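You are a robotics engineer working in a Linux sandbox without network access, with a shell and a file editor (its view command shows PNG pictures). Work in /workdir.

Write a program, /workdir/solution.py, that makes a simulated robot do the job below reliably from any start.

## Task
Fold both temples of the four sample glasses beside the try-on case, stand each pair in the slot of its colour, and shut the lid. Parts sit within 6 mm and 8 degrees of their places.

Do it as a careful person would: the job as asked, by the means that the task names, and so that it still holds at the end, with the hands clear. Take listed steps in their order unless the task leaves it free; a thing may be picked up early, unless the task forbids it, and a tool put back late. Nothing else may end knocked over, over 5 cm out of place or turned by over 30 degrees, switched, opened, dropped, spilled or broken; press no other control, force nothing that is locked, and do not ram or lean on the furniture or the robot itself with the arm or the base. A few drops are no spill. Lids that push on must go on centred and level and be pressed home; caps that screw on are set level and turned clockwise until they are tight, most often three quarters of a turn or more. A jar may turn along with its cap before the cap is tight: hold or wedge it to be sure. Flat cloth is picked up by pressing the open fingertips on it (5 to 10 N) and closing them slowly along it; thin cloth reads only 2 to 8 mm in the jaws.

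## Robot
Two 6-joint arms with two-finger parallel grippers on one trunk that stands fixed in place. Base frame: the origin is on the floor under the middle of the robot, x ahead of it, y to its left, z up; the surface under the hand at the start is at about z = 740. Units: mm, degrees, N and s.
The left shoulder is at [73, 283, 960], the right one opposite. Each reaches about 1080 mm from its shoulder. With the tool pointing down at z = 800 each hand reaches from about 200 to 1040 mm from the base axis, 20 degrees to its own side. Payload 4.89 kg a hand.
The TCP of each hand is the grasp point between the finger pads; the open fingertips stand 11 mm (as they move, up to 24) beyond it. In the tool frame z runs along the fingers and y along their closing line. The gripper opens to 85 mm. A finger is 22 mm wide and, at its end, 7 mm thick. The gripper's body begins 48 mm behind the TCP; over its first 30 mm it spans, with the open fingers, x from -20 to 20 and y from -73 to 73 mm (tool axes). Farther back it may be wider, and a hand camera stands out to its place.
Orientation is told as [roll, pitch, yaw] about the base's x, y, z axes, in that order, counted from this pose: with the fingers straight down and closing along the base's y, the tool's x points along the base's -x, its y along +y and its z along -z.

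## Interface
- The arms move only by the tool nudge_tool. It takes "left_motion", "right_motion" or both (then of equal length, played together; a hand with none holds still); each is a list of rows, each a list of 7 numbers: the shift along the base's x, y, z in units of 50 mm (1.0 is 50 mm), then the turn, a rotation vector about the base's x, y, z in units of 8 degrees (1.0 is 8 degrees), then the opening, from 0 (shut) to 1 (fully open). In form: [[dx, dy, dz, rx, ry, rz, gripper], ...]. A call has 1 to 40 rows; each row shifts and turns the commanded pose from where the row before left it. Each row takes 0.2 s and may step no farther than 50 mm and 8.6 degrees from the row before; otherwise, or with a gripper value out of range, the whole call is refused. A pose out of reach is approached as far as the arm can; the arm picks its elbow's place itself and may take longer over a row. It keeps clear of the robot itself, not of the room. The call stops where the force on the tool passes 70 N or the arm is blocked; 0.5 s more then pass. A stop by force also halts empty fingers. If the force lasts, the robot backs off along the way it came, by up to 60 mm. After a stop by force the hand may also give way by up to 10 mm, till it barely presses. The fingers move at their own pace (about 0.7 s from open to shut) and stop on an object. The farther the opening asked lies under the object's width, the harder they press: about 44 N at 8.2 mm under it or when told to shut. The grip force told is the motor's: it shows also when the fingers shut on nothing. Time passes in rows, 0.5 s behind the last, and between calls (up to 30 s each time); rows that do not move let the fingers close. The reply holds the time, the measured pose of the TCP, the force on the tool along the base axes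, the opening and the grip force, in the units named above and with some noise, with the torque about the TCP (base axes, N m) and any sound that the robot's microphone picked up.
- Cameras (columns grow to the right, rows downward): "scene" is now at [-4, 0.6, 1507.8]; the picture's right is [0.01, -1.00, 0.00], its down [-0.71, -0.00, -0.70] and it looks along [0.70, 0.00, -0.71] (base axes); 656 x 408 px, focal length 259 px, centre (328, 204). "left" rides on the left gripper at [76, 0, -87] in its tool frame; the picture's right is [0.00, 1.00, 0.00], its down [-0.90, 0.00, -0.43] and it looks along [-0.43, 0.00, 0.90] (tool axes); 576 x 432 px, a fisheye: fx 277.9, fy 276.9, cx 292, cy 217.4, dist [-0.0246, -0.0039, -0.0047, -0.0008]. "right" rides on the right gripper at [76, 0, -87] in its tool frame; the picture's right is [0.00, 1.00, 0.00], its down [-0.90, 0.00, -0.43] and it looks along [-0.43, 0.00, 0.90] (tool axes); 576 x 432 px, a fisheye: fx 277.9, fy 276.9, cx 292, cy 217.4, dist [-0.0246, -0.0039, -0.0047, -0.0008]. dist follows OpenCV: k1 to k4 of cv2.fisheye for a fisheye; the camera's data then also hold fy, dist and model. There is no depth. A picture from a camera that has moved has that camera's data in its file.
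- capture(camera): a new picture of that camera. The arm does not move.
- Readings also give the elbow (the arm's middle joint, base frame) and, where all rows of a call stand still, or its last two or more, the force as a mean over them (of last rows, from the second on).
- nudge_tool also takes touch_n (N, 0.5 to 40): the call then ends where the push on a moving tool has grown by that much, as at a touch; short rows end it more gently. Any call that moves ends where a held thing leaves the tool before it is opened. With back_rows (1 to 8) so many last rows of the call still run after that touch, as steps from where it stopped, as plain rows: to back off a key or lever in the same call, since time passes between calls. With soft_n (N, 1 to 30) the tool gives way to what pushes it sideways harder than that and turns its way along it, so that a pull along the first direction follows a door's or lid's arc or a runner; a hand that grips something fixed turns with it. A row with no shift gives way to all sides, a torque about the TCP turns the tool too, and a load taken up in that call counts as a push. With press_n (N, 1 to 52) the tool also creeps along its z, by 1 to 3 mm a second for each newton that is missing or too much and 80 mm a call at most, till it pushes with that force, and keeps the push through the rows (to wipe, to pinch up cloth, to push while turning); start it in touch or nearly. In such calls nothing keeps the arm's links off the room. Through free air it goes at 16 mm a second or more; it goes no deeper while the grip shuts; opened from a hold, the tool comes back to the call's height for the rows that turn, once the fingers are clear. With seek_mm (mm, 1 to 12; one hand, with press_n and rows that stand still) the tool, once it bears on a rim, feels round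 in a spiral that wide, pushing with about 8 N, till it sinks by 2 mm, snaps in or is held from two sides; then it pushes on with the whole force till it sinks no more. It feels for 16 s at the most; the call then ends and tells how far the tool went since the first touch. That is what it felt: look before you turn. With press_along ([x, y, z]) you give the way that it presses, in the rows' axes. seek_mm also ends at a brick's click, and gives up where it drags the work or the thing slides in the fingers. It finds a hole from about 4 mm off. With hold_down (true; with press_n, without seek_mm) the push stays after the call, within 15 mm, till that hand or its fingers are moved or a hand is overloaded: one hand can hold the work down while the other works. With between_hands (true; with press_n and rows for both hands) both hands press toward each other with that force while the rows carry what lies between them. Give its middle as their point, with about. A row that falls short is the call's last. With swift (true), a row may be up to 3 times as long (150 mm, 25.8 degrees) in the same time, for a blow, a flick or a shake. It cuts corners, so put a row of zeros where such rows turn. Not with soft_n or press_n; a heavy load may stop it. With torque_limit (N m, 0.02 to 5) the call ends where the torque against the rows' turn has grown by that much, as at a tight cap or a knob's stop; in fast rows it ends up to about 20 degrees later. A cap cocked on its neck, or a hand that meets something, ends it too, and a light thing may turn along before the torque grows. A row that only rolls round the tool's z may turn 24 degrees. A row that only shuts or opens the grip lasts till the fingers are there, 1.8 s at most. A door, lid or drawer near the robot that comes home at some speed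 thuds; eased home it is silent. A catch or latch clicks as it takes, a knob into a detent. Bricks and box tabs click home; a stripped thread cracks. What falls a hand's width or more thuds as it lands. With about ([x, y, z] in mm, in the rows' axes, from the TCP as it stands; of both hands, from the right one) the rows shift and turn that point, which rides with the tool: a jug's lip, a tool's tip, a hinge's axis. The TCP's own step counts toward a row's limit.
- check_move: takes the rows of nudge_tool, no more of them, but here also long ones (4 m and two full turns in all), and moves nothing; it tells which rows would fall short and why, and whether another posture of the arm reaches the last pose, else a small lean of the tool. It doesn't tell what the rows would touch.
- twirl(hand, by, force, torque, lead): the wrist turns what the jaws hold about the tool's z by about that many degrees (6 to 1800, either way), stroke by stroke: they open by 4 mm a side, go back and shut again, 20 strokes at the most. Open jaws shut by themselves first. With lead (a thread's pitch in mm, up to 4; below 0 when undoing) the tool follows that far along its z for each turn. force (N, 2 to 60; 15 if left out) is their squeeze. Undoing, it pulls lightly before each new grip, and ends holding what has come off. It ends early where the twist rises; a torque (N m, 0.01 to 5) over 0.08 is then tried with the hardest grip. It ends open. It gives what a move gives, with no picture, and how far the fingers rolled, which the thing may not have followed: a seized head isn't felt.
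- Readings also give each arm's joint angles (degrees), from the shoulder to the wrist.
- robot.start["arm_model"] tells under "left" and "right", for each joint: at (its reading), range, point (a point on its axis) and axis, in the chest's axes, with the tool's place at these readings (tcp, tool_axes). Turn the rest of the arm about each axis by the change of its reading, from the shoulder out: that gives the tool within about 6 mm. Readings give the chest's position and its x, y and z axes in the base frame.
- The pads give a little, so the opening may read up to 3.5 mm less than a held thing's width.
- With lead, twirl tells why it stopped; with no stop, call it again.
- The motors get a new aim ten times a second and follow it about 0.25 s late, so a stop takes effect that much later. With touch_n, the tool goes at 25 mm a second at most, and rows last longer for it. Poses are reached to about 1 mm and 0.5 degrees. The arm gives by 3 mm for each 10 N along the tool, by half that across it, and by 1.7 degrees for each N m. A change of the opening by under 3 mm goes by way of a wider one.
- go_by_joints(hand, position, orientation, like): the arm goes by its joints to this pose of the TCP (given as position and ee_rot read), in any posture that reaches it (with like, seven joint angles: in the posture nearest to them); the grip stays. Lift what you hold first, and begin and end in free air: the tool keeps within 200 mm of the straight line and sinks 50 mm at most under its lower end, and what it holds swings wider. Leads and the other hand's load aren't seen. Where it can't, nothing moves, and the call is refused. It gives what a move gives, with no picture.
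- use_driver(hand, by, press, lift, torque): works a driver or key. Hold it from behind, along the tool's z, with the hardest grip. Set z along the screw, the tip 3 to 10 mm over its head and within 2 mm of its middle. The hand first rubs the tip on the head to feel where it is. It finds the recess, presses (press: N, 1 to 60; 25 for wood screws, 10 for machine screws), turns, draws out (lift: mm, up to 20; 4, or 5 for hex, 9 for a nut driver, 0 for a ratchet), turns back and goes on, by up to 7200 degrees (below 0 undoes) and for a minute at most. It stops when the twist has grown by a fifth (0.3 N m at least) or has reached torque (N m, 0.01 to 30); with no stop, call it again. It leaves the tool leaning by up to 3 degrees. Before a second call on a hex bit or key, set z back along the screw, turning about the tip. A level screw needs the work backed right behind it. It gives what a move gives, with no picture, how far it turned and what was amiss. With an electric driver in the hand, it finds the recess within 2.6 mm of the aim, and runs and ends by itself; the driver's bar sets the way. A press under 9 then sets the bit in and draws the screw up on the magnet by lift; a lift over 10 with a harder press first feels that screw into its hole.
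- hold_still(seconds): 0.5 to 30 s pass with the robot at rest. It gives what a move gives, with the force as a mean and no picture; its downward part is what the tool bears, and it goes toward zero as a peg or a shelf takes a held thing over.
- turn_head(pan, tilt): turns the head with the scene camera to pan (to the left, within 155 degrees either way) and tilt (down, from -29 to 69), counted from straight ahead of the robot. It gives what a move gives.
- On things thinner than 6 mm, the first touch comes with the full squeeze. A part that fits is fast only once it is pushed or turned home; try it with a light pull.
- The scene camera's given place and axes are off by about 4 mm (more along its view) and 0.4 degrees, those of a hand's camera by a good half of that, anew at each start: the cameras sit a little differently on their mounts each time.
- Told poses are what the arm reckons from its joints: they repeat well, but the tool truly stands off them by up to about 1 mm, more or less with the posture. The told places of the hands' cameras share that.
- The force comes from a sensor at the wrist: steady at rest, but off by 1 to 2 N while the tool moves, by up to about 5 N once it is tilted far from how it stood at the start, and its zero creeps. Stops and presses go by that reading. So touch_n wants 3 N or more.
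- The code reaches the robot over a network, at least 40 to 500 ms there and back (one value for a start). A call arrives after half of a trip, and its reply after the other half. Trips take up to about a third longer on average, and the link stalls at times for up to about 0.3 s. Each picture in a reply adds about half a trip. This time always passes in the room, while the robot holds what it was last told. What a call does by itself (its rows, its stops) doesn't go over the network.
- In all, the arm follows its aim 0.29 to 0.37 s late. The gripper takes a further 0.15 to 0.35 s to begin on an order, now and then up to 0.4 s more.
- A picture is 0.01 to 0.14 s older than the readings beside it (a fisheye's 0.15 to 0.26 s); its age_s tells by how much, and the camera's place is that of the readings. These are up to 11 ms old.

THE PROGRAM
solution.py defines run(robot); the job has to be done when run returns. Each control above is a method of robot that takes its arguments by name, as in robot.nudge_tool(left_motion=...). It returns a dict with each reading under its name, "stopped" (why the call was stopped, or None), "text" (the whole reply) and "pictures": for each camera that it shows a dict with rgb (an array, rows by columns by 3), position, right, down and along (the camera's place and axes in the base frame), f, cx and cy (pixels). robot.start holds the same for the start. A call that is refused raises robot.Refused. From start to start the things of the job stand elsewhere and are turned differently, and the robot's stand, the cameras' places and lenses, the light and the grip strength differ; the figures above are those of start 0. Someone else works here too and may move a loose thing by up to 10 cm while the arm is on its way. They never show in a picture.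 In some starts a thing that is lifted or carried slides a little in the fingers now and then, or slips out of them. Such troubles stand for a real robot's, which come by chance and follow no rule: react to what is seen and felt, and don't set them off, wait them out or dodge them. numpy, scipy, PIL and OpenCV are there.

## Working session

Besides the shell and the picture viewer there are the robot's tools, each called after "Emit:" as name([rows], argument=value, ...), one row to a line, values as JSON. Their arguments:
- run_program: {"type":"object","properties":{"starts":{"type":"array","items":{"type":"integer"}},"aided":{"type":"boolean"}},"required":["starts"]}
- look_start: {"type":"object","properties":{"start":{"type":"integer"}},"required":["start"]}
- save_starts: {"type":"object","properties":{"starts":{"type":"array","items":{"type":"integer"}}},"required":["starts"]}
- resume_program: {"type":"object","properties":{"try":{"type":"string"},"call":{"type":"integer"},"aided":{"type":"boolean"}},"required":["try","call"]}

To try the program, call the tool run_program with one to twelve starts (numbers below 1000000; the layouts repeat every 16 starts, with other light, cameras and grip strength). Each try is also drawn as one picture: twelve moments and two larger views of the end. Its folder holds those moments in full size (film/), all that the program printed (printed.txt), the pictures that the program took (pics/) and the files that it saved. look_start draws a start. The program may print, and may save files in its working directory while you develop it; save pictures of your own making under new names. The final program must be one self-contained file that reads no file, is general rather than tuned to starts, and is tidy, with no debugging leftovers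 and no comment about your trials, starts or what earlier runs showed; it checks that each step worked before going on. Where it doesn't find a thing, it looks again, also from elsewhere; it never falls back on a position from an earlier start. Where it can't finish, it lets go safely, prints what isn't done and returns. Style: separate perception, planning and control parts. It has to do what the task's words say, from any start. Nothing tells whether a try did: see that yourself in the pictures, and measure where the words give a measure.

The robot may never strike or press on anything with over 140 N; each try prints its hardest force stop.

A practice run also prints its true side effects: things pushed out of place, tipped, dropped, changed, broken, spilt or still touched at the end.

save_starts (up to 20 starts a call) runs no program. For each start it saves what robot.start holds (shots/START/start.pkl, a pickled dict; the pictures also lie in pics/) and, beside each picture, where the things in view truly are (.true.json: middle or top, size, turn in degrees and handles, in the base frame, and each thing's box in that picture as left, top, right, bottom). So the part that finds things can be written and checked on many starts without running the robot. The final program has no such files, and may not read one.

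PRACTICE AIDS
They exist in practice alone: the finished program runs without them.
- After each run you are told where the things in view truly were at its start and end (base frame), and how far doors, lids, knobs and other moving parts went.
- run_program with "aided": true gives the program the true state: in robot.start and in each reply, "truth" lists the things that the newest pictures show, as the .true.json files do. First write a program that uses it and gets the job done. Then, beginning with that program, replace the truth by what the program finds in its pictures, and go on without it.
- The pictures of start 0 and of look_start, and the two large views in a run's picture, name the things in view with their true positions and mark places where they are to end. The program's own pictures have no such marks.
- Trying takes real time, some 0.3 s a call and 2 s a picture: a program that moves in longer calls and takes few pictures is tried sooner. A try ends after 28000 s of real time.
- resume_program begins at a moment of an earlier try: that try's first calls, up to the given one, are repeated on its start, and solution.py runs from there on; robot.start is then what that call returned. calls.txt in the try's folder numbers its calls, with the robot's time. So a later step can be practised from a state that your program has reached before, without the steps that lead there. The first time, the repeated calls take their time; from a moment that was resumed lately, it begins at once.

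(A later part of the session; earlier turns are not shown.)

```bash
cd /workdir && cat src/20_planning.py
```

```text
# ======================================================================================
# Planning
# ======================================================================================

ARM_BASE = np.array([60.0, 420.0, 960.0])       # of the left arm; the right one mirrors it
UPPER_ARM, FOREARM, LONGEST_SPAN = 424.0, 392.0, 807.0
WRIST_BEHIND_TCP, WRIST_LENGTH, WRIST_OFFSET, LARGEST_ROLL = 242.0, 100.0, 134.0, 171.0
PARKED = {hand: shift(450, OUTWARD[hand] * 430, 1030) @ TOOL_DOWN for hand in HANDS}

GRIP_OPENING, RELEASE_OPENING, RIM_WIDTH, TEMPLE_WIDTH = 28.0, 18.0, 8.3, 3.0
APPROACH_HEIGHT, LIFT_HEIGHT, HIGH_LIFT_HEIGHT, SLOT_APPROACH_HEIGHT = 70.0, 24.0, 64.0, 45.0
PUSH_TILT, PUSH_RISE = 30.0, 34.0
TRAVEL_MARGIN, WORK_MARGIN = 14.0, 4.0


def raised(pose, height):
    return shift(z=height) @ pose


def hand_balls(opening):
    """Balls (x, y, z, radius) that cover the hand, in the tool's frame."""
    gap = opening / 2
    balls = [(78, 0, -97, 24), (55, 0, -114, 21), (-48, 0, -90, 22), (-48, 0, -112, 22)]
    balls += [(0, 0, z, 44) for z in (-100, -130, -160, -200)]
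    for side in SIDES:
        balls += [(x, side * (gap + 3.75), 18, 6.5) for x in (-5.5, 5.5)]
        balls += [(x, side * (gap + 6), z, 8) for x in (-4.5, 4.5) for z in (9, -2)]
        balls += [(0, side * y, z, 16) for y, z in np.linspace((gap + 19, -22), (gap / 6 + 50, -70), 4)]
        balls += [(0, side * (gap + 6), -14, 15), (0, side * 14, -55, 24)]
    return np.array(balls, float)


class Limb:
    """An arm with its hand and the pair that this holds (given in the tool's frame)."""

    def __init__(self, hand, opening=0.0, load=None):
        self.hand, self.load = hand, load
        self.tool_balls = hand_balls(opening)
        if load:
            points = load.points(14.0)
            self.tool_balls = np.vstack([self.tool_balls, np.c_[points, np.full(len(points), 4.5)]])

    def posture(self, tools):
        """For each tool pose: the ends of the arm's links, and the reach to spare."""
        outward, up = OUTWARD[self.hand], np.array([0.0, 0.0, 1.0])
        base = ARM_BASE * (1, outward, 1)
        wrist = tools[:, :3, 3] - WRIST_BEHIND_TCP * tools[:, :3, 2]
        x, y, _ = (wrist - base).T
        swing = np.arctan2(y, x) + outward * np.arcsin(np.minimum(WRIST_OFFSET / np.hypot(x, y), 1))
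        ahead = np.c_[np.cos(swing), np.sin(swing), np.zeros(len(swing))]
        left = np.cross(up, ahead)
        link = np.cross(tools[:, :3, 2], left)
        link /= np.linalg.norm(link, axis=1, keepdims=True)
        joint = wrist - WRIST_LENGTH * link
        far, high = ((joint - base) * ahead).sum(1), joint[:, 2] - base[2]
        span = np.hypot(far, high)
        lift = np.arctan2(high, far) + np.arccos(
            np.clip((span ** 2 + UPPER_ARM ** 2 - FOREARM ** 2) / (2 * span * UPPER_ARM), -1, 1))
        elbow = base + UPPER_ARM * (np.cos(lift)[:, None] * ahead + np.sin(lift)[:, None] * up)
        inward = -outward * WRIST_OFFSET * left
        links = [(base + inward, elbow + inward, 66, 6), (elbow, joint - inward, 54, 7),
                 (joint - inward, joint, 54, 3), (joint - 25 * link, wrist, 54, 3),
                 (wrist - 25 * tools[:, :3, 2], wrist, 54, 2)]
        roll = np.degrees(np.arccos(np.clip(-(tools[:, :3, 0] * link).sum(1), -1, 1)))
        return links, np.minimum(LONGEST_SPAN - span, LARGEST_ROLL - roll)

    def reaches(self, tools):
        return self.posture(tools)[1] > WORK_MARGIN

    def balls(self, tools):
        """For each tool pose, the balls that cover the limb."""
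        centres = [self.tool_balls[:, :3] @ tools[:, :3, :3].transpose(0, 2, 1) + tools[:, None, :3, 3]]
        radii = list(self.tool_balls[:, 3])
        for start, end, radius, count in self.posture(tools)[0]:
            centres.append(np.linspace(start, end, count, axis=1))
            radii += [radius] * count
        centres = np.concatenate(centres, axis=1)
        return np.dstack([centres, np.broadcast_to(radii, centres.shape[:2])])


class Obstacles:
    """Boxes and, where one is given, a limb that stands still with its tool at a pose."""

    def __init__(self, boxes, limb=None, tool=None):
        self.axes = np.hstack([box.pose[:3, :3] for box in boxes]).astype(np.float32)
        self.middles = np.float32([box.corners().mean(0) @ box.pose[:3, :3] for box in boxes])
        self.halves = np.float32([np.subtract(box.high, box.low) / 2 for box in boxes])
        self.balls = limb.balls(tool[None])[0] if limb else None

    def distance(self, points):
        flat = points.reshape(-1, 3).astype(np.float32)
        beyond = np.abs((flat @ self.axes).reshape(len(flat), -1, 3) - self.middles) - self.halves
        x, y, z = np.moveaxis(beyond, 2, 0)
        outside = np.sqrt(np.maximum(x, 0) ** 2 + np.maximum(y, 0) ** 2 + np.maximum(z, 0) ** 2)
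        distance = (outside + np.minimum(np.maximum(np.maximum(x, y), z), 0)).min(1)
        if self.balls is not None:
            distance = np.minimum(distance, (cdist(flat, self.balls[:, :3]) - self.balls[:, 3]).min(1))
        return distance.reshape(points.shape[:-1])

    def clearance(self, limb, tools):
        """For each tool pose, the limb's least distance, or its reach to spare if that is less."""
        tools = np.asarray(tools)
        balls = limb.balls(tools)
        clearance = (self.distance(balls[..., :3]) - balls[..., 3]).min(1)
        return np.minimum(clearance, limb.posture(tools)[1])


@dataclass
class World:
    """What is known of the table, the case and the pairs that stand free or in their slots."""
    table: Table
    case: np.ndarray
    pairs: dict = field(default_factory=dict)
    lost: set = field(default_factory=set)                  # colours that weren't found at the last look
    setbacks: Counter = field(default_factory=Counter)      # by colour, hand and name of the grip

    def move_case(self, case):
        """Take a new pose for the case; the pairs in it go along."""
        for pair in list(self.pairs.values()):
            if is_over(self.case, pair.pose[:3, 3]):
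                self.pairs[pair.colour] = replace(pair, pose=case @ inverse(self.case) @ pair.pose)
        self.case = case

    def room(self):
        """The table, the wall behind it, and the low and the tall things on either side."""
        front, back, right, left = self.table
        base = shift(z=TABLE_Z)
        boxes = [Box(base, (front, -2000, -700), (back, 2000, -5)), Box(base, (back, -2000, 0), (2000, 2000, 2000))]
        for low, high in ((-2000, right), (left, 2000)):
            boxes += [Box(base, (front, low, 0), (back, high, 65)), Box(base, (back - 210, low, 0), (back, high, 270))]
        return boxes

    def boxes(self, without=None):
        return (self.room() + [tray_box(self.case), lid_box(self.case)]
                + [box for pair in self.pairs.values() if pair.colour != without for box in pair.boxes()])


def find_route(limb, start, goal, obstacles):
    """Tool poses that lead from start to goal clear of the obstacles, or None."""
    ends = np.array([start, goal])
    clear_at_ends = obstacles.clearance(limb, ends)
    if clear_at_ends[1] < -3:
        return None

    def is_clear(tools):
        away = cdist(tools[:, :3, 3], ends[:, :3, 3])
        needed = np.minimum((clear_at_ends - 1 + 0.12 * away).min(1), TRAVEL_MARGIN)
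        return obstacles.clearance(limb, tools) >= needed

    def is_way_clear(first, second):
        distance, angle = gap_between(first, second)
        return is_clear(blend(first, second, np.linspace(0, 1, int(distance / 12 + angle / 5) + 2))).all()

    if is_way_clear(start, goal):
        return [goal]
    stops = stops_between(start, goal)
    stops = np.concatenate([ends, stops[is_clear(stops)]])
    turns = Rotation.from_matrix(stops[:, :3, :3]).as_quat()
    lengths = (cdist(stops[:, :3, 3], stops[:, :3, 3])
               + 2.5 * np.degrees(np.arccos(np.clip(np.abs(turns @ turns.T), 0, 1))))
    toll = np.maximum(stops[:, 2, 3] - ends[:, 2, 3].max(), 0) / (80 if limb.load else 2000)
    costs = lengths * (1 + toll[:, None] + toll) + 30
    queue, before = [(0.0, 0.0, 0, 0)], {}
    for _ in range(6000):
        if not queue:
            break
        _, cost, stop, previous = heapq.heappop(queue)
        if stop in before or stop != 0 and not is_way_clear(stops[previous], stops[stop]):
            continue
        before[stop] = previous
        if stop == 1:
            route = [1]
            while before[route[0]] != 0:
                route.insert(0, before[route[0]])
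            return list(stops[route])
        for following in set(range(len(stops))) - set(before):
            total = cost + costs[stop, following]
            heapq.heappush(queue, (total + lengths[following, 1], total, following, stop))
    return None


def stops_between(start, goal):
    """Poses at which a route may turn: over its two ends, and scattered between them."""
    random = np.random.default_rng(0)
    stops = [raised(pose, height) for pose in (start, goal) for height in (20, 40, 70, 110, 170, 250)]
    stops += [pose @ shift(z=-depth) for pose in (start, goal) for depth in (40, 100)]
    level = max(start[2, 3], goal[2, 3])
    for pose in blend(start, goal, np.clip(random.uniform(-0.2, 1.2, 160), 0, 1)):
        x, y = pose[:2, 3] + random.normal(0, random.choice([50, 130]), 2)
        height = level + random.exponential(random.choice([25, 100]))
        swing = random.choice([0, 0, 180, -yaw_of(pose @ TOOL_DOWN)])
        stops.append(shift(x, y, height) @ turn(z=swing) @ shift(*-pose[:3, 3]) @ pose)
    return np.array(stops)


@dataclass(frozen=True)
class Grip:
    name: tuple
    tool: np.ndarray            # within the pair
    width: float
    cost: float

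    def seat(self, case, colour):
        """The pair's place in its slot, with the hand pointing toward the lid."""
        return seat_in(case, colour, reverse=self.tool[1, 1] < 0)


def rim_grip(facing, lens, tilt):
    """On top of a rim, pointing along the front; the fingertips end above the walls of a slot."""
    x, slope = 36.0 * lens, np.radians(tilt)
    depth = (11.5 - FINGER_HALF_WIDTH * abs(np.sin(slope))) / np.cos(slope)
    heading = (0 if facing > 0 else 180) + lens * LENS_SLOPE
    tool = fingertips_at((x, front_depth(x) + 0.7, 34.5), heading, tilt) @ shift(z=depth)
    return Grip(("rim", facing, lens, tilt), tool, RIM_WIDTH, 12 * abs(tilt - 20) + 250 * (lens == facing))


def temple_grips(pair):
    """On a temple that stands open; they serve to fetch a pair out of a tight place."""
    grips, (outward, along, _) = [], np.transpose(TEMPLE_LINE)
    for side, radius, facing, tilt in itertools.product(SIDES, (30, 55, 80, 95), SIDES, (-22, 0, 22)):
        if pair.fold_of(side) < 30:
            x, y, _ = apply(hinge_frame(side, pair.fold_of(side)), (np.interp(radius, along, outward), radius, 0))
            height = 2.0 + FINGER_HALF_WIDTH * abs(np.sin(np.radians(tilt)))
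            tool = fingertips_at((x, y, height), side * pair.fold_of(side) + 90 * facing, tilt)
            grips.append(Grip(("temple", side, radius, facing, tilt), tool, TEMPLE_WIDTH,
                              350 + 2 * radius + 4 * abs(tilt)))
    return grips


RIM_GRIPS = sorted((rim_grip(facing, lens, tilt) for facing in SIDES for lens in SIDES
                    for tilt in (-12, 0, 10, 20, 30)), key=lambda grip: grip.cost)


@dataclass(frozen=True)
class Push:
    """How the shut fingers of the free hand push the temples; poses are within the pair."""
    heading: float

    def against(self, side, fold, gap=0.0):
        """The fingers lie against the outside of a temple that is folded so far."""
        hinge, tool = hinge_frame(side, fold), pointing(self.heading, PUSH_TILT)
        along, across, _ = np.abs(hinge[:3, 0] @ turn(z=self.heading)[:3, :3])
        bulk = FINGER_HALF_WIDTH / np.cos(np.radians(PUSH_TILT)) * along + FINGER_THICKNESS * across
        radius = np.interp(fold, (20, 75), (100, 70))       # far out while the holding hand is near
        contact = apply(hinge, (TEMPLE_OUTSIDE + bulk + gap, radius, 4.0))
        return shift(*contact) @ tool @ shift(z=12.0 - FINGERTIP)

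    def stroke(self, side, start, end):
        """Down beside a temple and round its hinge."""
        beside = self.against(side, start, gap=10.0)
        folds = np.linspace(start, end, int(abs(end - start) / 6) + 2)
        return [raised(beside, PUSH_RISE), beside] + [self.against(side, fold) for fold in folds]

    def retreat(self, side):
        away = self.against(side, FOLDED, gap=14.0)
        return [away, raised(away, PUSH_RISE)]

    def lookout(self):
        return fingertips_at((0, 10, 15), self.heading, PUSH_TILT) @ shift(z=-115)

    def cost(self):
        return 3 * abs(abs(self.heading - 270) - 40)

    @cached_property
    def key_poses(self):
        poses = [self.lookout()]
        for side in SIDES:
            poses += self.stroke(side, 0, 0)[:2] + [self.against(side, fold) for fold in (25, 50, 75)]
        return np.array(poses + self.retreat(1))


PUSHES = [Push(270 + side * angle) for angle in (5, 25, 40, 55, 70) for side in SIDES]


@dataclass(frozen=True)
class Plan:
    """How a pair is taken and where it is folded. With no push it is only set down there."""
    hand: str
    grip: Grip
    station: np.ndarray
    push: Push = None
    cost: float = 0.0


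def obstacles_for(hand, world, without=None):
    """What a hand has to keep clear of while the other one is parked."""
    return Obstacles(world.boxes(without), Limb(OTHER[hand]), PARKED[OTHER[hand]])


def carrying(hand, pair, grip):
    return Limb(hand, grip.width, replace(pair, pose=inverse(grip.tool)))


def twist_cost(hand, tools):
    """A hand is best pointed ahead or toward the other one: then the arms don't cross."""
    heading = OUTWARD[hand] * np.degrees(np.arctan2(-tools[..., 0, 1], tools[..., 1, 1]))
    return 2.5 * np.maximum(heading, 0) + 1.5 * np.maximum(-heading - 110, 0)


def travel_cost(tools, end):
    cosines = (np.einsum("nij,ij->n", tools[:, :3, :3], end[:3, :3]) - 1) / 2
    return (0.6 * np.linalg.norm(tools[:, :3, 3] - end[:3, 3], axis=1)
            + 0.5 * np.degrees(np.arccos(np.clip(cosines, -1, 1))))


def can_pick(obstacles, pose, hand, grip):
    lowest = 6.0 if pose[2, 3] > TABLE_Z + SLOT_FLOOR / 2 else 0.0        # a slot has room for the fingertips
    way = [raised(pose @ grip.tool, height) for height in np.linspace(lowest, APPROACH_HEIGHT, 5)]
    return obstacles.clearance(Limb(hand, GRIP_OPENING), way).min() > WORK_MARGIN


def pickups(world, pair, grips):
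    """The hands and grips that can take a pair, each with its cost; the cheapest first."""
    found = []
    for hand in HANDS:
        obstacles = obstacles_for(hand, world, without=pair.colour)
        found += [(grip.cost + 0.3 * twist_cost(hand, pair.pose @ grip.tool)
                   + 0.3 * abs(pair.pose[1, 3] - OUTWARD[hand] * ARM_BASE[1])
                   + 150 * world.setbacks[pair.colour, hand, grip.name], hand, grip)
                  for grip in grips if can_pick(obstacles, pair.pose, hand, grip)]
    return sorted(found, key=lambda pickup: pickup[0])


def spots_on_table(world, colour):
    """Poses for an open pair all over the table, and how far each is from the nearest thing."""
    front, back, right, left = world.table
    xs, ys = np.arange(front + 20, back, 25), np.arange(right + 20, left, 25)
    x, y, yaw = (values.ravel() for values in np.meshgrid(xs, ys, np.arange(-180, 180, 15)))
    poses = np.tile(shift(z=TABLE_Z), (len(x), 1, 1))
    poses[:, :3, :3] = Rotation.from_euler("z", yaw[:, None], degrees=True).as_matrix()
    poses[:, 0, 3], poses[:, 1, 3] = x, y
    outline = np.array([(x, y, 15, 1) for x in (-72, -25, 25, 72) for y in (-5, 45, 95, 145)])
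    points = (outline @ poses.transpose(0, 2, 1))[..., :3]
    on_it = (points[..., 0].min(1) > front + 20) & (points[..., 0].max(1) < back - 60)
    return poses[on_it], Obstacles(world.boxes(without=colour)[1:]).distance(points[on_it]).min(1)


def hands_apart(grip, push):
    """The least distance between the holding hand and the pushing one."""
    holding, pushing = hand_balls(grip.width), hand_balls(0.0)
    return min((cdist(apply(grip.tool, holding[:, :3]), apply(pose, pushing[:, :3]))
                - holding[:, 3:] - pushing[:, 3]).min() for pose in push.key_poses)


def plan_folding(world, pair, hand, grip, spots):
    """The cheapest place and way of pushing for this grip, low over bare table if that can be."""
    poses, free = spots
    stations = np.concatenate([raised(poses[free > 20], LIFT_HEIGHT), raised(poses, HIGH_LIFT_HEIGHT)])
    tools, seated = stations @ grip.tool, grip.seat(world.case, pair.colour) @ grip.tool
    holder, pusher = carrying(hand, pair, grip), Limb(OTHER[hand])
    if Obstacles([lid_box(world.case)]).clearance(Limb(hand), [seated]).min() < TRAVEL_MARGIN:
        return None
    costs = (np.r_[np.zeros((free > 20).sum()), np.where(free > 20, 250, 700)] + twist_cost(hand, tools)
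             + travel_cost(tools, pair.pose @ grip.tool) + travel_cost(tools, seated))
    options = []
    for push in PUSHES:
        apart = hands_apart(grip, push)
        within = np.flatnonzero(holder.reaches(tools) & (apart > WORK_MARGIN))
        for pose in push.key_poses:
            within = within[pusher.reaches(stations[within] @ pose)]
        totals = (costs[within] + twist_cost(pusher.hand, stations[within] @ push.lookout())
                  + push.cost() + 12 * max(16 - apart, 0))
        options += [Plan(hand, grip, stations[i], push, total) for i, total in zip(within, totals)]
    boxes = world.boxes(without=pair.colour)
    room, best = Obstacles(boxes), None
    for plan in sorted(options, key=lambda option: option.cost)[:5000]:
        if best and plan.cost > best.cost:
            break
        tool, strokes = plan.station @ grip.tool, plan.station @ plan.push.key_poses
        if room.clearance(pusher, strokes[[2, 7]]).min() < WORK_MARGIN:
            continue
        clearance = min(room.clearance(holder, [tool]).min(),
                        Obstacles(boxes, Limb(hand, grip.width), tool).clearance(pusher, strokes).min())
        plan = replace(plan, cost=plan.cost + 25 * max(9 - clearance, 0))
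        if clearance > WORK_MARGIN and (not best or plan.cost < best.cost):
            best = plan
    return best


def has_routes(world, pair, plan):
    """Whether the hands can get to all the poses of a plan."""
    hand, other, grip = plan.hand, OTHER[plan.hand], plan.grip
    pick, station = pair.pose @ grip.tool, plan.station @ grip.tool
    holder, room = carrying(hand, pair, grip), obstacles_for(hand, world, without=pair.colour)
    trips = [(Limb(hand, GRIP_OPENING), PARKED[hand], raised(pick, APPROACH_HEIGHT), obstacles_for(hand, world)),
             (holder, raised(pick, LIFT_HEIGHT), station, room)]
    if plan.push:
        over_slot = raised(grip.seat(world.case, pair.colour) @ grip.tool, SLOT_APPROACH_HEIGHT)
        trips += [(carrying(hand, replace(pair, folds=(FOLDED, FOLDED)), grip), station, over_slot, room),
                  (Limb(other), PARKED[other], plan.station @ plan.push.lookout(),
                   Obstacles(world.boxes(without=pair.colour), holder, station))]
    return all(find_route(*trip) for trip in trips)


def plan_storing(world, pair):
    """Choose the hand, the grip and the place for folding a pair; gives a Plan or None."""
    spots, best = spots_on_table(world, pair.colour), None
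    for cost, hand, grip in pickups(world, pair, RIM_GRIPS):
        if best and cost + 350 > best.cost:
            break
        plan = plan_folding(world, pair, hand, grip, spots)
        if plan and (not best or plan.cost + cost < best.cost) and has_routes(world, pair, plan):
            best = replace(plan, cost=plan.cost + cost)
    return best


def plan_shifting(world, pair):
    """Plan to set a pair down at a place from which it can be stored; gives a Plan or None."""
    poses, free = spots_on_table(world, pair.colour)
    poses = poses[(free > 25) & (np.linalg.norm(poses[:, :2, 3] - pair.pose[:2, 3], axis=1) > 40)]
    room = {hand: obstacles_for(hand, world, without=pair.colour) for hand in HANDS}

    def candidates():
        for _, hand, grip in pickups(world, pair, RIM_GRIPS + temple_grips(pair)):
            costs = travel_cost(poses @ grip.tool, pair.pose @ grip.tool) + 0.9 * poses[:, 0, 3]
            spots = (pose for pose in poses[np.argsort(costs)] if can_pick(room[hand], pose, hand, grip)
                     and any(can_pick(room[taker], pose, taker, best) for taker in HANDS for best in RIM_GRIPS[:2]))
            for pose in itertools.islice(spots, 0, 45, 15):
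                yield Plan(hand, grip, raised(pose, LIFT_HEIGHT))

    for plan in itertools.islice(candidates(), 15):
        if has_routes(world, pair, plan) and plan_storing(world, replace(pair, pose=stood_under(plan.station))):
            return plan
    return None


def resting_places(world, pair):
    """Free places on the table for a pair that is in a hand, the nearest first."""
    poses, free = spots_on_table(world, pair.colour)
    below = stood_under(pair.pose)
    poses = poses[free > 20]
    places = list(poses[np.argsort(travel_cost(poses, below))][:200:10])
    if Obstacles(world.boxes(without=pair.colour)[1:]).distance(replace(pair, pose=below).points(10)).min() > 12:
        places.insert(0, below)
    return places


def survey_poses(case, hand):
    """High poses from which a hand's camera sees its side of the table: near and far."""
    x, y = case[0, 3], case[1, 3] + OUTWARD[hand] * 220
    return [shift(min(x - 40, 720), y, 1010) @ TOOL_DOWN,
            shift(min(x + 200, 850), y, 1010) @ pointing(-OUTWARD[hand] * 20, 0)]


def side_views(case, y, hand):
    """Poses from which a hand's camera looks across the slots at a point over one; best first."""
    target = apply(case, (0, y, 45))
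    for slant, distance in itertools.product((85, 65, 105, 45, -60, -85), (270, 320)):
        tool = pointing(yaw_of(case) - OUTWARD[hand] * slant, 30)
        seen_at = apply(tool, np.add(CAMERA_IN_TOOL, distance * np.array([-0.26, 0, 0.97])))
        yield shift(*(target - seen_at)) @ tool


def lid_stroke(case, y, tilt):
    """Shut fingers dip behind the top edge of the lid and draw it over till it falls."""
    def hooked(angle, gap=0.0):
        edge = apply(lid_frame(case, angle), (-LID_LENGTH, y, LID_THICKNESS))
        return shift(*edge) @ pointing(yaw_of(case), tilt) @ shift(-FINGER_HALF_WIDTH - gap, 0, 16 - FINGERTIP)

    behind = hooked(LID_OPEN, gap=14)
    return [raised(behind, 45), behind] + [hooked(angle) for angle in np.arange(LID_OPEN, 44, -4)]


def plan_lid(world):
    """The hand and the stroke that shut the lid, or None."""
    hands = sorted(HANDS, key=lambda hand: -OUTWARD[hand] * world.case[1, 3])
    for tilt, hand, y in itertools.product((10, 20, 30, 40), hands, (45, -45, 80, -80)):
        stroke = lid_stroke(world.case, OUTWARD[hand] * y, tilt)
        if Obstacles(world.room()).clearance(Limb(hand), stroke).min() > TRAVEL_MARGIN:
            return hand, stroke
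    return None
```

```bash
cd /workdir && cat src/30_control.py src/40_job.py
```

```text
# ======================================================================================
# Control
# ======================================================================================

ROW_SHIFT, ROW_TURN, ROWS_PER_CALL = 50.0, 8.0, 40

# Paces, as the longest shift and turn of one row.
FREE, LADEN, NEAR, SLOW, CREEP = (40.0, 8.0), (18.0, 5.0), (8.0, 3.0), (1.5, 1.0), (0.5, 1.0)


class Trouble(Exception):
    """A step didn't work out."""


class Arms:
    """Moves the hands along poses, works the grippers and takes the pictures."""

    def __init__(self, robot):
        self.robot, self.readings = robot, robot.start
        self.asked_opening = dict.fromkeys(HANDS, FULL_OPENING)
        self.calibrations = dict.fromkeys((*HANDS, "scene"), Calibration())

    def tool(self, hand):
        roll, pitch, yaw = self.readings[f"{hand}_ee_rot"]
        return shift(*self.readings[f"{hand}_position"]) @ turn(z=yaw) @ turn(y=pitch) @ turn(x=roll) @ TOOL_DOWN

    def opening(self, hand):
        return self.readings[f"{hand}_opening"]

    def send(self, hand, poses, pace, **options):
        """Go through the poses; gives the reason if the hand was stopped on the way."""
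        rows, here = [], self.tool(hand)
        for pose in poses:
            count = max(1, int(np.ceil(max(np.divide(gap_between(here, pose), pace)))))
            step = np.r_[(pose - here)[:3, 3] / ROW_SHIFT, rotation_between(here, pose) / ROW_TURN] / count
            rows += [[*step.tolist(), self.asked_opening[hand] / FULL_OPENING]] * count
            here = pose
        for first in range(0, len(rows), ROWS_PER_CALL):
            try:
                self.readings = self.robot.nudge_tool(**{f"{hand}_motion": rows[first:first + ROWS_PER_CALL]},
                                                      **options)
            except self.robot.Refused as refusal:
                raise Trouble(f"a move of the {hand} hand was refused: {refusal}") from refusal
            if self.readings["stopped"]:
                return self.readings["stopped"]
        return None

    def move(self, hand, poses, pace):
        """Go through the poses, coming to rest at each."""
        stopped = self.send(hand, [pose for pose in poses for _ in range(2)], pace)
        if stopped or not is_near(self.tool(hand), poses[-1], 6, 4):
            raise Trouble(f"the {hand} hand didn't arrive: {stopped or 'it fell short'}")

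    def feel(self, hand, poses, pace, force):
        """Go through the poses till the hand meets this force; tells whether it did."""
        return bool(self.send(hand, poses, pace, touch_n=force))

    def set_fingers(self, hand, opening):
        if opening != self.asked_opening[hand]:
            self.asked_opening[hand] = opening
            self.send(hand, [self.tool(hand)] * 2, NEAR)

    def capture(self, camera):
        picture = self.robot.capture(camera=camera)["pictures"][camera]
        if camera in HANDS:
            return dict(picture, position=apply(self.tool(camera), CAMERA_IN_TOOL))
        return picture

    def look(self, camera):
        return View(self.capture(camera), self.calibrations[camera])


# ======================================================================================
# The job
# ======================================================================================

ROUNDS, TROUBLES_IN_A_ROW = 24, 6
SEATING_SHIFT = 4.2             # toward its temples, which brings a front near the middle of its slot
THINNEST_HOLD = 1.0


class Job:
    def __init__(self, robot):
        self.arms = Arms(robot)
        self.world = None
        self.stored = set()
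        self.lid_is_shut = False
        self.holder = None              # the hand that holds a pair
        self.held = None                # that pair, in the frame of its tool

    def run(self):
        """Look, take the next step, and look again; after a trouble, put down what is held first."""
        troubles = 0
        for _ in range(ROUNDS):
            try:
                self.let_go()
                self.survey()
                if self.stored == set(COLOURS):
                    self.shut_lid()
                    break
                self.handle_next_pair()
                troubles = 0
            except Trouble as trouble:
                print(f"Trouble: {trouble}.")
                troubles += 1
                if troubles == TROUBLES_IN_A_ROW:
                    break
        self.finish()

    def finish(self):
        """Get the hands clear and tell what isn't done."""
        for step in (self.let_go, self.park_hands) if self.world else ():
            try:
                step()
            except Trouble as trouble:
                print(f"Trouble: {trouble}.")
        undone = [f"the {colour} pair isn't in its slot" for colour in COLOURS if colour not in self.stored]
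        undone += [] if self.lid_is_shut else ["the lid isn't shut"]
        print(f"Not done: {'; '.join(undone)}." if undone else "All four pairs are stored and the lid is shut.")

    # ---- Looking

    def find_case(self):
        """Search the table from the head; if the case doesn't show, also with the hands out of the way."""
        case = search_case(self.arms.look("scene"))
        if case is None:
            for hand in HANDS:
                self.arms.move(hand, [PARKED[hand]], FREE)
            found = (search_case(self.arms.look(camera)) for camera in ("scene", *HANDS))
            case = next((pose for pose in found if pose is not None), None)
        if case is None:
            raise Trouble("the case isn't to be seen")
        return case

    def first_views(self):
        """Look the table over from far and near, calibrate the hands' cameras and measure the table."""
        arms, case, views = self.arms, self.find_case(), []
        for hand in HANDS:
            pictures = [arms.robot.start["pictures"][hand]]
            for pose in survey_poses(case, hand)[::-1]:
                arms.move(hand, [pose], FREE)
                pictures.append(arms.capture(hand))
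            offset = camera_offset(pictures, arms.tool(hand), arms.opening(hand)) or Calibration.offset
            gains = colour_gains([View(picture) for picture in pictures[1:]], case)
            arms.calibrations[hand] = Calibration(offset, gains)
            views.append([View(picture, arms.calibrations[hand]) for picture in pictures[1:]])
        far, near = map(list, zip(*views))
        self.world = World(measure_table(near + far, case), case)
        return near, far

    def views_from_above(self, far):
        self.bring_hands({hand: survey_poses(self.world.case, hand)[far] for hand in HANDS}, FULL_OPENING)
        return [self.arms.look(hand) for hand in HANDS]

    def views_from_the_sides(self):
        """Look across the slots with one hand after the other."""
        views = []
        for hand in HANDS:
            self.park_hands()
            if self.watch_slot(hand, 36.0 * OUTWARD[hand]):
                views.append(self.arms.look(hand))
        if not views:
            raise Trouble("no hand can look into the case")
        return views

    def survey(self):
        """Locate the case and the pairs, looking from farther out and into the case for missing ones."""
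        near, far = (self.views_from_above(far=False), []) if self.world else self.first_views()
        self.update_case(near)
        missing = self.update_pairs(set(COLOURS) - self.stored, near + far)
        if missing and not far:
            missing = self.update_pairs(missing, near + self.views_from_above(far=True))
        if missing or self.stored == set(COLOURS):
            self.inspect_slots(missing | self.stored, self.views_from_the_sides())

    def update_case(self, views):
        case = locate_case(self.world.case, views)
        if case is None:
            raise Trouble("the case isn't to be seen")
        self.world.move_case(case)

    def update_pairs(self, colours, views):
        """Locate these pairs outside the slots; gives those that weren't found."""
        pairs, missing = self.world.pairs, set()
        for colour in colours:
            found = locate_loose(pairs.get(colour, Pair(colour, on_table(0, 0, 0))), views, self.world.case)
            if found:
                pairs[colour] = found
                self.world.lost.discard(colour)
            else:
                missing.add(colour)
        return missing

    def inspect_slots(self, colours, views):
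        """Look for these pairs in the case; those that stand at their places count as stored."""
        world = self.world
        for colour in colours:
            if colour in self.stored:
                guesses = [world.pairs[colour]]
            else:
                guesses = [Pair(colour, seat_in(world.case, slot, reverse), (FOLDED, FOLDED_OVER))
                           for slot in COLOURS for reverse in (False, True)]
            found = locate_in_case(guesses, views, world.case)
            if found and colour in self.stored and is_seated(found, world.case):
                continue
            self.stored.discard(colour)
            if found:
                world.pairs[colour] = found
                world.lost.discard(colour)
            else:
                world.lost.add(colour)

    def held_pair(self):
        return replace(self.held, pose=self.arms.tool(self.holder) @ self.held.pose)

    def measure_held(self, views):
        """Measure how the held pair lies in the fingers and how far it is folded."""
        pads = apply(inverse(self.held.pose), (0, 0, FINGERTIP - 6))
        pair = measure_pair(self.held_pair(), views, self.world.case, HELD, pads)
        if not pair:
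            raise Trouble(f"the {self.held.colour} pair doesn't lie in the fingers as it should")
        self.held = replace(pair, pose=inverse(self.arms.tool(self.holder)) @ pair.pose)

    # ---- Moving

    def limb(self, hand):
        return Limb(hand, self.arms.opening(hand), self.held if hand == self.holder else None)

    def obstacles(self, hand):
        other = OTHER[hand]
        return Obstacles(self.world.boxes(without=self.held.colour if self.held else None),
                         self.limb(other), self.arms.tool(other))

    def try_travel(self, hand, goal, opening=None):
        """Take a hand to a pose if there is a clear route; an empty one can set its fingers too."""
        if opening is not None and opening < self.arms.opening(hand):
            self.arms.set_fingers(hand, opening)
        if not is_near(self.arms.tool(hand), goal, 2, 1.5):
            route = find_route(self.limb(hand), self.arms.tool(hand), goal, self.obstacles(hand))
            if not route:
                return False
            self.arms.move(hand, route, LADEN if hand == self.holder else FREE)
        if opening is not None:
            self.arms.set_fingers(hand, opening)
        return True

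    def travel(self, hand, goal, opening=None):
        if not self.try_travel(hand, goal, opening):
            raise Trouble(f"there is no clear way for the {hand} hand")

    def bring_hands(self, goals, opening):
        """Take both empty hands to their goals; one that finds its way blocked lets the other go first."""
        for hand in HANDS:
            if not self.try_travel(hand, goals[hand], opening):
                self.try_travel(OTHER[hand], PARKED[OTHER[hand]])
                self.travel(hand, PARKED[hand])
                for each in HANDS:
                    self.travel(each, goals[each], opening)
                return

    def park_hands(self):
        self.bring_hands(PARKED, 0.0)

    def watch_slot(self, hand, y):
        """Bring a hand to where its camera looks across the slots; tells whether there was room."""
        obstacles, limb = self.obstacles(hand), self.limb(hand)
        poses = (pose for pose in side_views(self.world.case, y, hand)
                 if obstacles.clearance(limb, [pose, raised(pose, 40)]).min() > TRAVEL_MARGIN)
        return any(self.try_travel(hand, pose) for pose in poses)

    def carry_to(self, pose):
        """Bring the held pair to a pose."""
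        self.travel(self.holder, pose @ inverse(self.held.pose))
        self.check_hold()

    def check_hold(self):
        if self.arms.opening(self.holder) < THINNEST_HOLD:
            raise Trouble(f"the {self.held.colour} pair isn't in the fingers")

    def release(self):
        """Open the fingers a little and draw them up."""
        hand, pair = self.holder, self.held_pair()
        self.world.pairs[pair.colour] = pair
        self.holder = self.held = None
        self.arms.set_fingers(hand, RELEASE_OPENING)
        self.arms.move(hand, [raised(self.arms.tool(hand), 45)], NEAR)

    def set_down(self):
        """Stand the held pair on the table under it."""
        place = raised(stood_under(self.held_pair().pose), -2)
        self.arms.feel(self.holder, [place @ inverse(self.held.pose)], NEAR, 3.0)
        self.release()

    def let_go(self):
        """Stand a pair that is still held on the table, and open the fingers."""
        if not self.holder:
            return
        self.try_travel(OTHER[self.holder], PARKED[OTHER[self.holder]])
        if self.arms.opening(self.holder) < THINNEST_HOLD:
            return self.release()
        for place in resting_places(self.world, self.held_pair()):
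            if self.try_travel(self.holder, raised(place, LIFT_HEIGHT) @ inverse(self.held.pose)):
                break
        return self.set_down()

    # ---- The pairs

    def handle_next_pair(self):
        """Store the nearest pair that can be stored, or else fetch one out of a tight place."""
        world = self.world
        waiting = sorted((pair for colour, pair in world.pairs.items() if colour not in self.stored | world.lost),
                         key=lambda pair: (pair.is_on_table(), pair.pose[0, 3]))
        for planner, pair in itertools.product((plan_storing, plan_shifting), waiting):
            plan = planner(world, pair)
            if plan:
                break
        else:
            raise Trouble("no pair that is left can be taken" if waiting else "a pair isn't to be found")
        try:
            self.travel(OTHER[plan.hand], PARKED[OTHER[plan.hand]], 0.0)
            self.pick(pair, plan.hand, plan.grip)
            self.carry_to(plan.station)
            if plan.push:
                self.fold(plan)
                self.store(plan.grip)
            else:
                self.set_down()
        except Trouble:
            world.setbacks[pair.colour, plan.hand, plan.grip.name] += 1
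            raise

    def pick(self, pair, hand, grip):
        """Look at a pair from close by, take it and lift it."""
        arms, world = self.arms, self.world
        self.travel(hand, raised(pair.pose @ grip.tool, APPROACH_HEIGHT), GRIP_OPENING)
        if is_in_slot(world.case, pair):
            self.update_case([arms.look(hand)])
            seen = world.pairs[pair.colour]
        else:
            seen = measure_pair(pair, [arms.look(hand)], world.case, STANDING)
        if not seen or not is_near(pair.pose, seen.pose, 10, 6):
            raise Trouble(f"the {pair.colour} pair is no longer where it was")
        tool = seen.pose @ grip.tool
        arms.move(hand, [raised(tool, 40)], NEAR)
        if arms.feel(hand, [tool], NEAR, 5.0) and arms.tool(hand)[2, 3] > tool[2, 3] + 2:
            arms.move(hand, [raised(tool, APPROACH_HEIGHT)], NEAR)
            raise Trouble(f"the fingers met something over the {pair.colour} pair")
        arms.set_fingers(hand, 0.0)
        self.holder, self.held = hand, replace(seen, pose=inverse(grip.tool))
        if abs(arms.opening(hand) - grip.width) > 2.2:
            self.release()
            raise Trouble(f"the fingers missed the {pair.colour} pair")
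        arms.move(hand, [raised(tool, LIFT_HEIGHT)], NEAR)
        self.check_hold()

    def fold(self, plan):
        """Push the temples home with the other hand, the one far from the grip first."""
        pusher, push = OTHER[self.holder], plan.push
        far = -int(np.sign(plan.grip.tool[0, 3]))
        for enough in (83.5, 83.5, 83.5, 83.5, 82.0, 82.0):
            self.travel(pusher, plan.station @ push.lookout())
            self.measure_held([self.arms.look(hand) for hand in HANDS])
            if min(self.held.folds) > enough:
                self.travel(pusher, PARKED[pusher])
                return
            if not is_near(self.held_pair().pose, plan.station, 3, 2):
                self.carry_to(plan.station)
            inner = max(SIDES, key=lambda side: self.held.fold_of(side) + 2 * (side == far))
            if self.held.fold_of(inner) < 85 and self.held.fold_of(-inner) < 30:
                self.push_temple(pusher, push, inner, FOLDED)
            else:
                self.push_temple(pusher, push, -inner, FOLDED_OVER)
        raise Trouble(f"the temples of the {self.held.colour} pair don't fold")

    def push_temple(self, pusher, push, side, home):
        arms, pose = self.arms, self.held_pair().pose
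        stroke = pose @ np.array(push.stroke(side, min(self.held.fold_of(side), home - 4), home - 4))
        self.travel(pusher, stroke[0])
        if not arms.feel(pusher, stroke[1:], NEAR, 5.0):
            arms.feel(pusher, [pose @ push.against(side, home, gap=-2.0)], CREEP, 3.0)
            self.held = self.held.folded(side, home)
            arms.move(pusher, list(pose @ np.array(push.retreat(side))), NEAR)
        else:
            arms.move(pusher, [arms.tool(pusher) @ shift(z=-PUSH_RISE)], NEAR)
        self.check_hold()

    def store(self, grip):
        """Lower the folded pair into its slot, watched from the side by the other hand."""
        arms, hand, watcher, colour = self.arms, self.holder, OTHER[self.holder], self.held.colour
        folds = self.held.folds
        self.carry_to(raised(grip.seat(self.world.case, colour), SLOT_APPROACH_HEIGHT))
        if not self.watch_slot(watcher, SLOT_Y[colour]):
            raise Trouble(f"the {watcher} hand can't look into the case")
        for _ in range(3):
            expected, view = self.world.case, arms.look(hand)
            self.update_case([view])
            if not is_near(expected, self.world.case, 12, 5):
                raise Trouble("the case is no longer where it was")
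            self.measure_held([view, arms.look(watcher)])
            self.held = replace(self.held, folds=folds)
            if self.lower_into(grip.seat(self.world.case, colour)):
                break
        else:
            raise Trouble(f"the {colour} pair doesn't go into its slot")
        self.release()
        self.stored.add(colour)
        self.inspect_slots([colour], [arms.look(watcher)])
        if colour not in self.stored:
            raise Trouble(f"the {colour} pair doesn't stand at its place")

    def lower_into(self, seat):
        """Lower the held pair till it touches; tells whether that was on the floor of the slot."""
        over, entered, seated = (pose @ inverse(self.held.pose) for pose in (
            raised(seat, SLOT_APPROACH_HEIGHT), raised(seat, 12), raised(seat @ shift(y=SEATING_SHIFT), -3)))
        self.arms.move(self.holder, [raised(over, -15)], NEAR)
        if not self.arms.feel(self.holder, [entered], NEAR, 4.0):
            self.arms.feel(self.holder, [seated], SLOW, 3.0)
        self.check_hold()
        if self.held_pair().pose[2, 3] < seat[2, 3] + 6:
            return True
        self.arms.move(self.holder, [over], NEAR)
        return False

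    # ---- The lid

    def shut_lid(self):
        """Draw the lid over, and feel that it lies flat."""
        arms, case = self.arms, self.world.case
        plan = plan_lid(self.world)
        if not plan:
            raise Trouble("no hand reaches behind the lid")
        hand, stroke = plan
        self.park_hands()
        self.travel(hand, stroke[0])
        arms.feel(hand, stroke[1:], NEAR, 12.0)
        top = fingertips_at(apply(case, (-50, 0, CASE_HEIGHT + LID_THICKNESS)), yaw_of(case), 0)
        arms.move(hand, [raised(arms.tool(hand), 30), raised(top, 160)], LADEN)
        if slots_seen(arms.look(hand), case) >= 3:
            raise Trouble("the lid is still open")
        arms.move(hand, [raised(top, 25)], LADEN)
        touched = arms.feel(hand, [raised(top, -6)], SLOW, 8.0)
        self.lid_is_shut = touched and arms.tool(hand)[2, 3] < top[2, 3] + 4
        arms.move(hand, [raised(top, 200)], LADEN)


def run(robot):
    Job(robot).run()
```

```bash
cd /workdir && cat dev/log.py dev/drop.py dev/sum.sh dev/an.py; cat t14.py; ls runs | tail -30
```

```text
# ---------------- development logging ----------------
import pickle, time, traceback, functools
LOG=open('log.txt','w'); TRUTH={}; DEV={'n':0,'clock':0,'calls':0}
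def log(*a): LOG.write(f"[{DEV['clock']:.0f}s c{DEV['calls']}] "+' '.join(str(x) for x in a)+'\n'); LOG.flush()
def r1(x): return np.round(np.asarray(x,float),1).tolist()
def lean_of(p): return float(np.degrees(np.arccos(np.clip(p[2,2],-1,1))))
def pstr(p): return f"{r1(p.pose[:3,3])} yaw {yaw_of(p.pose):.1f} lean {lean_of(p.pose):.1f} folds {r1(p.folds)}"
def true_pair(T,colour):
    t={x['name'].split()[1]:x for x in T or [] if x['name'].startswith(colour) and 'temple' in x['name']}
    if not t: return None
    k=list(t)[0]; z=np.array(t[k]['axis'],float)*(1 if k=='right' else -1); z/=np.linalg.norm(z)
    G=[x for x in T if x['name']=='sample glasses']
    if not G: return None
    g=min(G,key=lambda x:abs(np.linalg.norm(np.array(x['centre'])-t[k]['pivot'])-68.7))
    if abs(np.linalg.norm(np.array(g['centre'])-t[k]['pivot'])-68.7)>3: return None
    x=(np.array(t['right']['pivot'],float)-t['left']['pivot']) if len(t)==2 else turn(z=g['yaw'])[:3,0]
    x=x-z*(x@z); x/=np.linalg.norm(x); P=np.eye(4); P[:3,:3]=np.c_[x,np.cross(z,x),z]; P[:3,3]=np.array(g['centre'])-18.3*z
    return Pair(colour,P,tuple(t[s]['now'] if s in t else 0 for s in('left','right')))
def rel6(a,b):
    d=inverse(a)@b; return np.r_[d[:3,3],Rotation.from_matrix(d[:3,:3]).as_rotvec(degrees=True)].round(1)
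def truth_of(p):
    t=true_pair(TRUTH.get('t'),p.colour)
    return f"| true {rel6(p.pose,t.pose).tolist()} {t.folds}" if t else ''
def case_truth(c):
    G=[t for t in TRUTH.get('t') or [] if t['name']=='try-on case']
    return f"| true d {r1((np.array(G[0]['centre'])-c[:3,3])@c[:3,:2])} dyaw {wrap(G[0]['yaw']+90-yaw_of(c)):.1f}" if G else ''
def true_case():
    G=[t for t in TRUTH.get('t') or [] if t['name']=='try-on case']
    return on_table(*G[0]['centre'][:2],G[0]['yaw']+90) if G else None
SEEN={}
def watch(job,T):
    if not T: return
    now={c:t.pose for c in COLOURS for t in [true_pair(T,c)] if t}
    if true_case() is not None: now['case']=true_case()
    for c,P in now.items():
        if job.held and job.held.colour==c: SEEN.pop(c,None); continue
        if c in SEEN and np.any(np.greater(gap_between(SEEN[c],P),(3,3))): log('MOVED',c,r1(SEEN[c][:3,3]),round(yaw_of(SEEN[c])),'->',r1(P[:3,3]),round(yaw_of(P)),'lean',round(lean_of(P)))
        SEEN[c]=P
class Spy:
    def __init__(s,r): s.r=r; s.start=r.start; s.Refused=r.Refused; TRUTH['t']=r.start.get('truth'); watch(type('J',(),{'held':None}),TRUTH['t'])
    def __getattr__(s,k):
        f=getattr(s.r,k)
        def g(**a):
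            r=f(**a); DEV['calls']+=1; DEV['clock']=r.get('clock',DEV['clock'])
            if r.get('truth') is not None: TRUTH['t']=r['truth']
            if k=='capture':
                job=DEV['job']; watch(job,r.get('truth'))
                pickle.dump(dict(picture=r['pictures'][a['camera']],camera=a['camera'],truth=r.get('truth'),readings={k:v for k,v in job.arms.readings.items() if k not in('pictures','text','truth')},
                    cal=(job.arms.calibrations[a['camera']].offset,job.arms.calibrations[a['camera']].gains),case=job.world.case if job.world else None,holder=job.holder,
                    held=(job.held.colour,job.held_pair().pose,job.held.folds) if job.held else None,pairs={c:(p.pose,p.folds) for c,p in job.world.pairs.items()} if job.world else {}),open(f"cap{DEV['calls']:03d}.pkl",'wb'))
            elif k=='nudge_tool':
                h='left' if 'left_motion' in a else 'right'
                heard=r['text'].split('heard')[1][:60].strip() if 'heard' in r['text'] else ''
                st=r['stopped'] or ''; st='TOUCH '+st[11:18] if 'as was asked' in st else st[:200]
                if st or heard: log('   .',h,r[h+'_position'],'F',r[h+'_wrist_force'],'o',r[h+'_opening'],st,heard)
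                job=DEV['job']
                if job.holder and abs(r[job.holder+'_opening']-job.arms.opening(job.holder))>0.5: log('   OPENING',job.holder,job.arms.opening(job.holder),'->',r[job.holder+'_opening'],r[job.holder+'_grasp_force'],pstr(job.held_pair()),'rows',len(a[h+'_motion']),h)
            return r
        return g
def hook(cls,name,after=None,before=None):
    f=getattr(cls,name)
    def g(s,*a,**k):
        if before: before(s,*a,**k)
        r=f(s,*a,**k)
        if after: after(s,r,*a,**k)
        return r
    setattr(cls,name,g)
def wrapf(name,after):
    f=globals()[name]
    def g(*a,**k):
        t=time.process_time(); r=f(*a,**k); after(r,time.process_time()-t,*a,**k); return r
    globals()[name]=g
hook(Job,'__init__',lambda s,r,*a:DEV.update(job=s))
hook(Job,'first_views',lambda s,r:log('table',r1(s.world.table),{h:(r1(c.offset),np.round(c.gains,2).tolist()) for h,c in s.arms.calibrations.items() if h!='scene'}))
hook(Job,'update_case',lambda s,r,*a:log('case',r1(s.world.case[:2,3]),round(yaw_of(s.world.case),1),case_truth(s.world.case)))
hook(Job,'measure_held',lambda s,r,*a:log('held',pstr(s.held_pair()),truth_of(s.held_pair())))
hook(Job,'pick',lambda s,r,*a:(SEEN.pop(s.held.colour,None),log('picked, opening',s.arms.opening(s.holder))))
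hook(Job,'store',lambda s,r,*a:log('STORED',[(c,rel6(true_case(),t.pose).tolist()) for c in [s.last] for t in [true_pair(TRUTH.get('t'),c)] if t and true_case() is not None]))
hook(Job,'release',before=lambda s,*a:(setattr(s,'last',s.held.colour),log('release',pstr(s.held_pair()))))
wrapf('locate_loose',lambda r,t,g,V,c:(r is None or gap_between(g.pose,r.pose)[0]>4) and log('locate',g.colour,r and pstr(r),r and round(score_of(r,[Sighting(v,g.colour,c) for v in V]),2),r and truth_of(r),f'{t:.1f}s'))
wrapf('measure_pair',lambda r,t,g,V,c,sp,*a:(r is None or sp is not HELD) and log('measure',g.colour,r and pstr(r),r and round(score_of(r,[Sighting(v,g.colour,c) for v in V]),2),r and truth_of(r),f'{t:.1f}s'))
def in_case_log(r,t,G,V,c):
    S=[Sighting(v,G[0].colour,c) for v in V]
    log('incase',G[0].colour,len(G),len(V),r and rel6(c,r.pose).tolist(),round(score_of(r or fit_pair(G[0],S,SEATED,CLOSE_REACHES),S,24),2),r and is_seated(r,c),r and truth_of(r),f'{t:.1f}s')
wrapf('locate_in_case',in_case_log)
for n in('plan_storing','plan_shifting'):
    wrapf(n,lambda p,t,w,pair,n=n:log(n,pair.colour,p and f"{p.hand} grip {r1(p.grip.tool[:3,3])} st {r1(p.station[:3,3])} yaw {yaw_of(p.station):.0f} push {p.push and p.push.heading} cost {p.cost:.0f}",f'{t:.1f}s'))
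_print=print
def print(*a): _print(*a); log('PRINT',*a)
_run=run
def run(robot):
    try: _run(Spy(robot))
    except Exception: log(traceback.format_exc()); _print(traceback.format_exc()[-600:])
    j=DEV['job']; log('END',j.stored,j.lid_is_shut,f'cpu {time.process_time():.0f}')

# dev: let each open pair fall once over or beside the tray
DROPPED=set(); _carry=Job.carry_to
def carry_drop(s,pose):
    c=s.held.colour
    if c not in DROPPED and max(s.held.folds)<30:
        DROPPED.add(c); rng=np.random.default_rng(int(abs(s.arms.robot.start['left_position'][0])*10)+len(DROPPED))
        here=s.held_pair().pose; ok=False
        for _ in range(200):
            p=apply(s.world.case,(rng.uniform(-120,40),rng.uniform(-150,150),0))
            P=on_table(p[0],p[1],yaw_of(here)+rng.uniform(-70,70),rng.uniform(45,85)); T=P@inverse(s.held.pose)
            if not any(np.all(np.abs(apply(inverse(s.world.case),q)[:2])<CASE_HALF) for q in replace(s.held,pose=P).points(10)): continue
            if s.obstacles(s.holder).clearance(s.limb(s.holder),[T])[0]>8 and s.try_travel(s.holder,T): ok=True; break
        if ok:
            s.arms.set_fingers(s.holder,20.0); s.arms.set_fingers(s.holder,0.0); s.arms.look(s.holder)
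            t=true_pair(TRUTH.get('t'),c)
            log('DROP',c,'from',rel6(s.world.case,P).tolist(),'->',t and (rel6(s.world.case,t.pose).tolist(),'lean',round(lean_of(t.pose)),t.folds))
            s.check_hold()
    _carry(s,pose)
Job.carry_to=carry_drop
#!/bin/bash
# one compact summary per run
for d in /workdir/runs/$1_start*; do echo "== $(basename $d): $(grep -h STORED $d/log.txt | sed -E "s/.*STORED //; s/, 4.7, -?0.0, -?0.0,/,/; s/[]()'[]//g" | tr '\n' ';')"; grep -h -E 'PRINT|DROP|MOVED|OPENING|END|Error|thud|Trouble' $d/log.txt | cut -c1-${2:-170}; done
import sys,glob,pickle,time,json,os
sys.path.insert(0,'/workdir')
src=''.join(open(f).read() for f in sorted(glob.glob('/workdir/src/[012]*.py')))
exec(compile(src,'src','exec'))
def save(f,im): cv2.imwrite(f,np.ascontiguousarray(np.clip(im,0,255).astype(np.uint8)[:,:,::-1]))
def tool_of(r,h): return shift(*r[h+'_position'])@turn(z=r[h+'_ee_rot'][2])@turn(y=r[h+'_ee_rot'][1])@turn(x=r[h+'_ee_rot'][0])@TOOL_DOWN
def load(f):
    d=pickle.load(open(f,'rb')); d['view']=View(d['picture'],Calibration(*d['cal'])); d['n']=os.path.basename(f)[3:-4]; return d
def caps(run): return [load(f) for f in sorted(glob.glob(f'/workdir/runs/{run}/cap*.pkl'))]
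def true_pair(T,colour):
    t={x['name'].split()[1]:x for x in T or [] if x['name'].startswith(colour) and 'temple' in x['name']}
    if not t: return None
    k=list(t)[0]; z=np.array(t[k]['axis'],float)*(1 if k=='right' else -1); z/=np.linalg.norm(z)
    G=[x for x in T if x['name']=='sample glasses']
    if not G: return None
    g=min(G,key=lambda x:abs(np.linalg.norm(np.array(x['centre'])-t[k]['pivot'])-68.7))
    if abs(np.linalg.norm(np.array(g['centre'])-t[k]['pivot'])-68.7)>3: return None
    x=(np.array(t['right']['pivot'],float)-t['left']['pivot']) if len(t)==2 else turn(z=g['yaw'])[:3,0]
    x=x-z*(x@z); x/=np.linalg.norm(x); P=np.eye(4); P[:3,:3]=np.c_[x,np.cross(z,x),z]; P[:3,3]=np.array(g['centre'])-18.3*z
    return Pair(colour,P,tuple(t[s]['now'] if s in t else 0 for s in('left','right')))
def rel6(a,b):
    d=inverse(a)@b; return np.r_[d[:3,3],Rotation.from_matrix(d[:3,:3]).as_rotvec(degrees=True)].round(1)
def overlay(v,pairs,col=((0,255,0),(255,0,255))):
    im=np.clip(v.rgb,0,255).astype(np.uint8).copy()
    for p,c in zip(pairs,col):
        if p is not None:
            for u in v.project(p.points(4)).round().astype(int): cv2.circle(im,tuple(map(int,u)),0,c)
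    return im
def recal(run):
    """captures, lazily, with fresh calibration"""
    F=sorted(glob.glob(f'/workdir/runs/{run}/cap*.pkl')); first=[pickle.load(open(f,'rb')) for f in F[:4]]; off={}
    def fix(d): return dict(d['picture'],position=apply(tool_of(d['readings'],d['camera']),CAMERA_IN_TOOL)) if d['camera'] in HANDS else d['picture']
    for h in HANDS:
        D=[d for d in first if d['camera']==h]; off[h]=camera_offset([fix(d) for d in D],tool_of(D[-1]['readings'],h),D[-1]['readings'][h+'_opening']) or (0,0,0)
    for f in F:
        d=pickle.load(open(f,'rb')); d['n']=os.path.basename(f)[3:-4]; d['view']=View(fix(d),Calibration(off.get(d['camera'],(0,0,0)),d['cal'][1])); yield d
def true_case(T):
    G=[t for t in T or [] if t['name']=='try-on case']
    return on_table(*G[0]['centre'][:2],G[0]['yaw']+90) if G else None
exec(open('t12.py').read().split("if __name__")[0])
def lean(p): return np.degrees(np.arccos(min(p[2,2],1)))
for run in sys.argv[1:]:
    run=os.path.basename(run); V,case,T=first(run); out=[]
    for c,t in T.items():
        if t is None: continue
        t0=time.time(); r=locate_loose(Pair(c,on_table(0,0,0)),V,case); dt=time.time()-t0
        r2=r and locate_loose(r,V[:2],case)
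        out.append(f"{c[0]} "+(f"{score_of(r,[Sighting(v,c,case) for v in V]):.2f} e{gap_between(r.pose,t.pose)[0]:.1f}{'' if r.is_on_table() else ' LEAN'} {dt:.0f}s"+('' if r2 and r2.is_on_table() and gap_between(r2.pose,t.pose)[0]<5 else f' near:{r2 and rel6(r2.pose,t.pose)}') if r else 'NONE'))
    print(run,' | '.join(out),flush=True)
013_start3
013_start5
013_start6
013_start9
014_start0
014_start1
014_start3
014_start4
015_start13
015_start14
015_start15
015_start16
015_start17
015_start18
015_start19
015_start20
015_start24
015_start7
016_start11
016_start12
016_start14
016_start9
017_start12
017_start14
017_start21
017_start26
018_start12
018_start22
018_start27
018_start30
```

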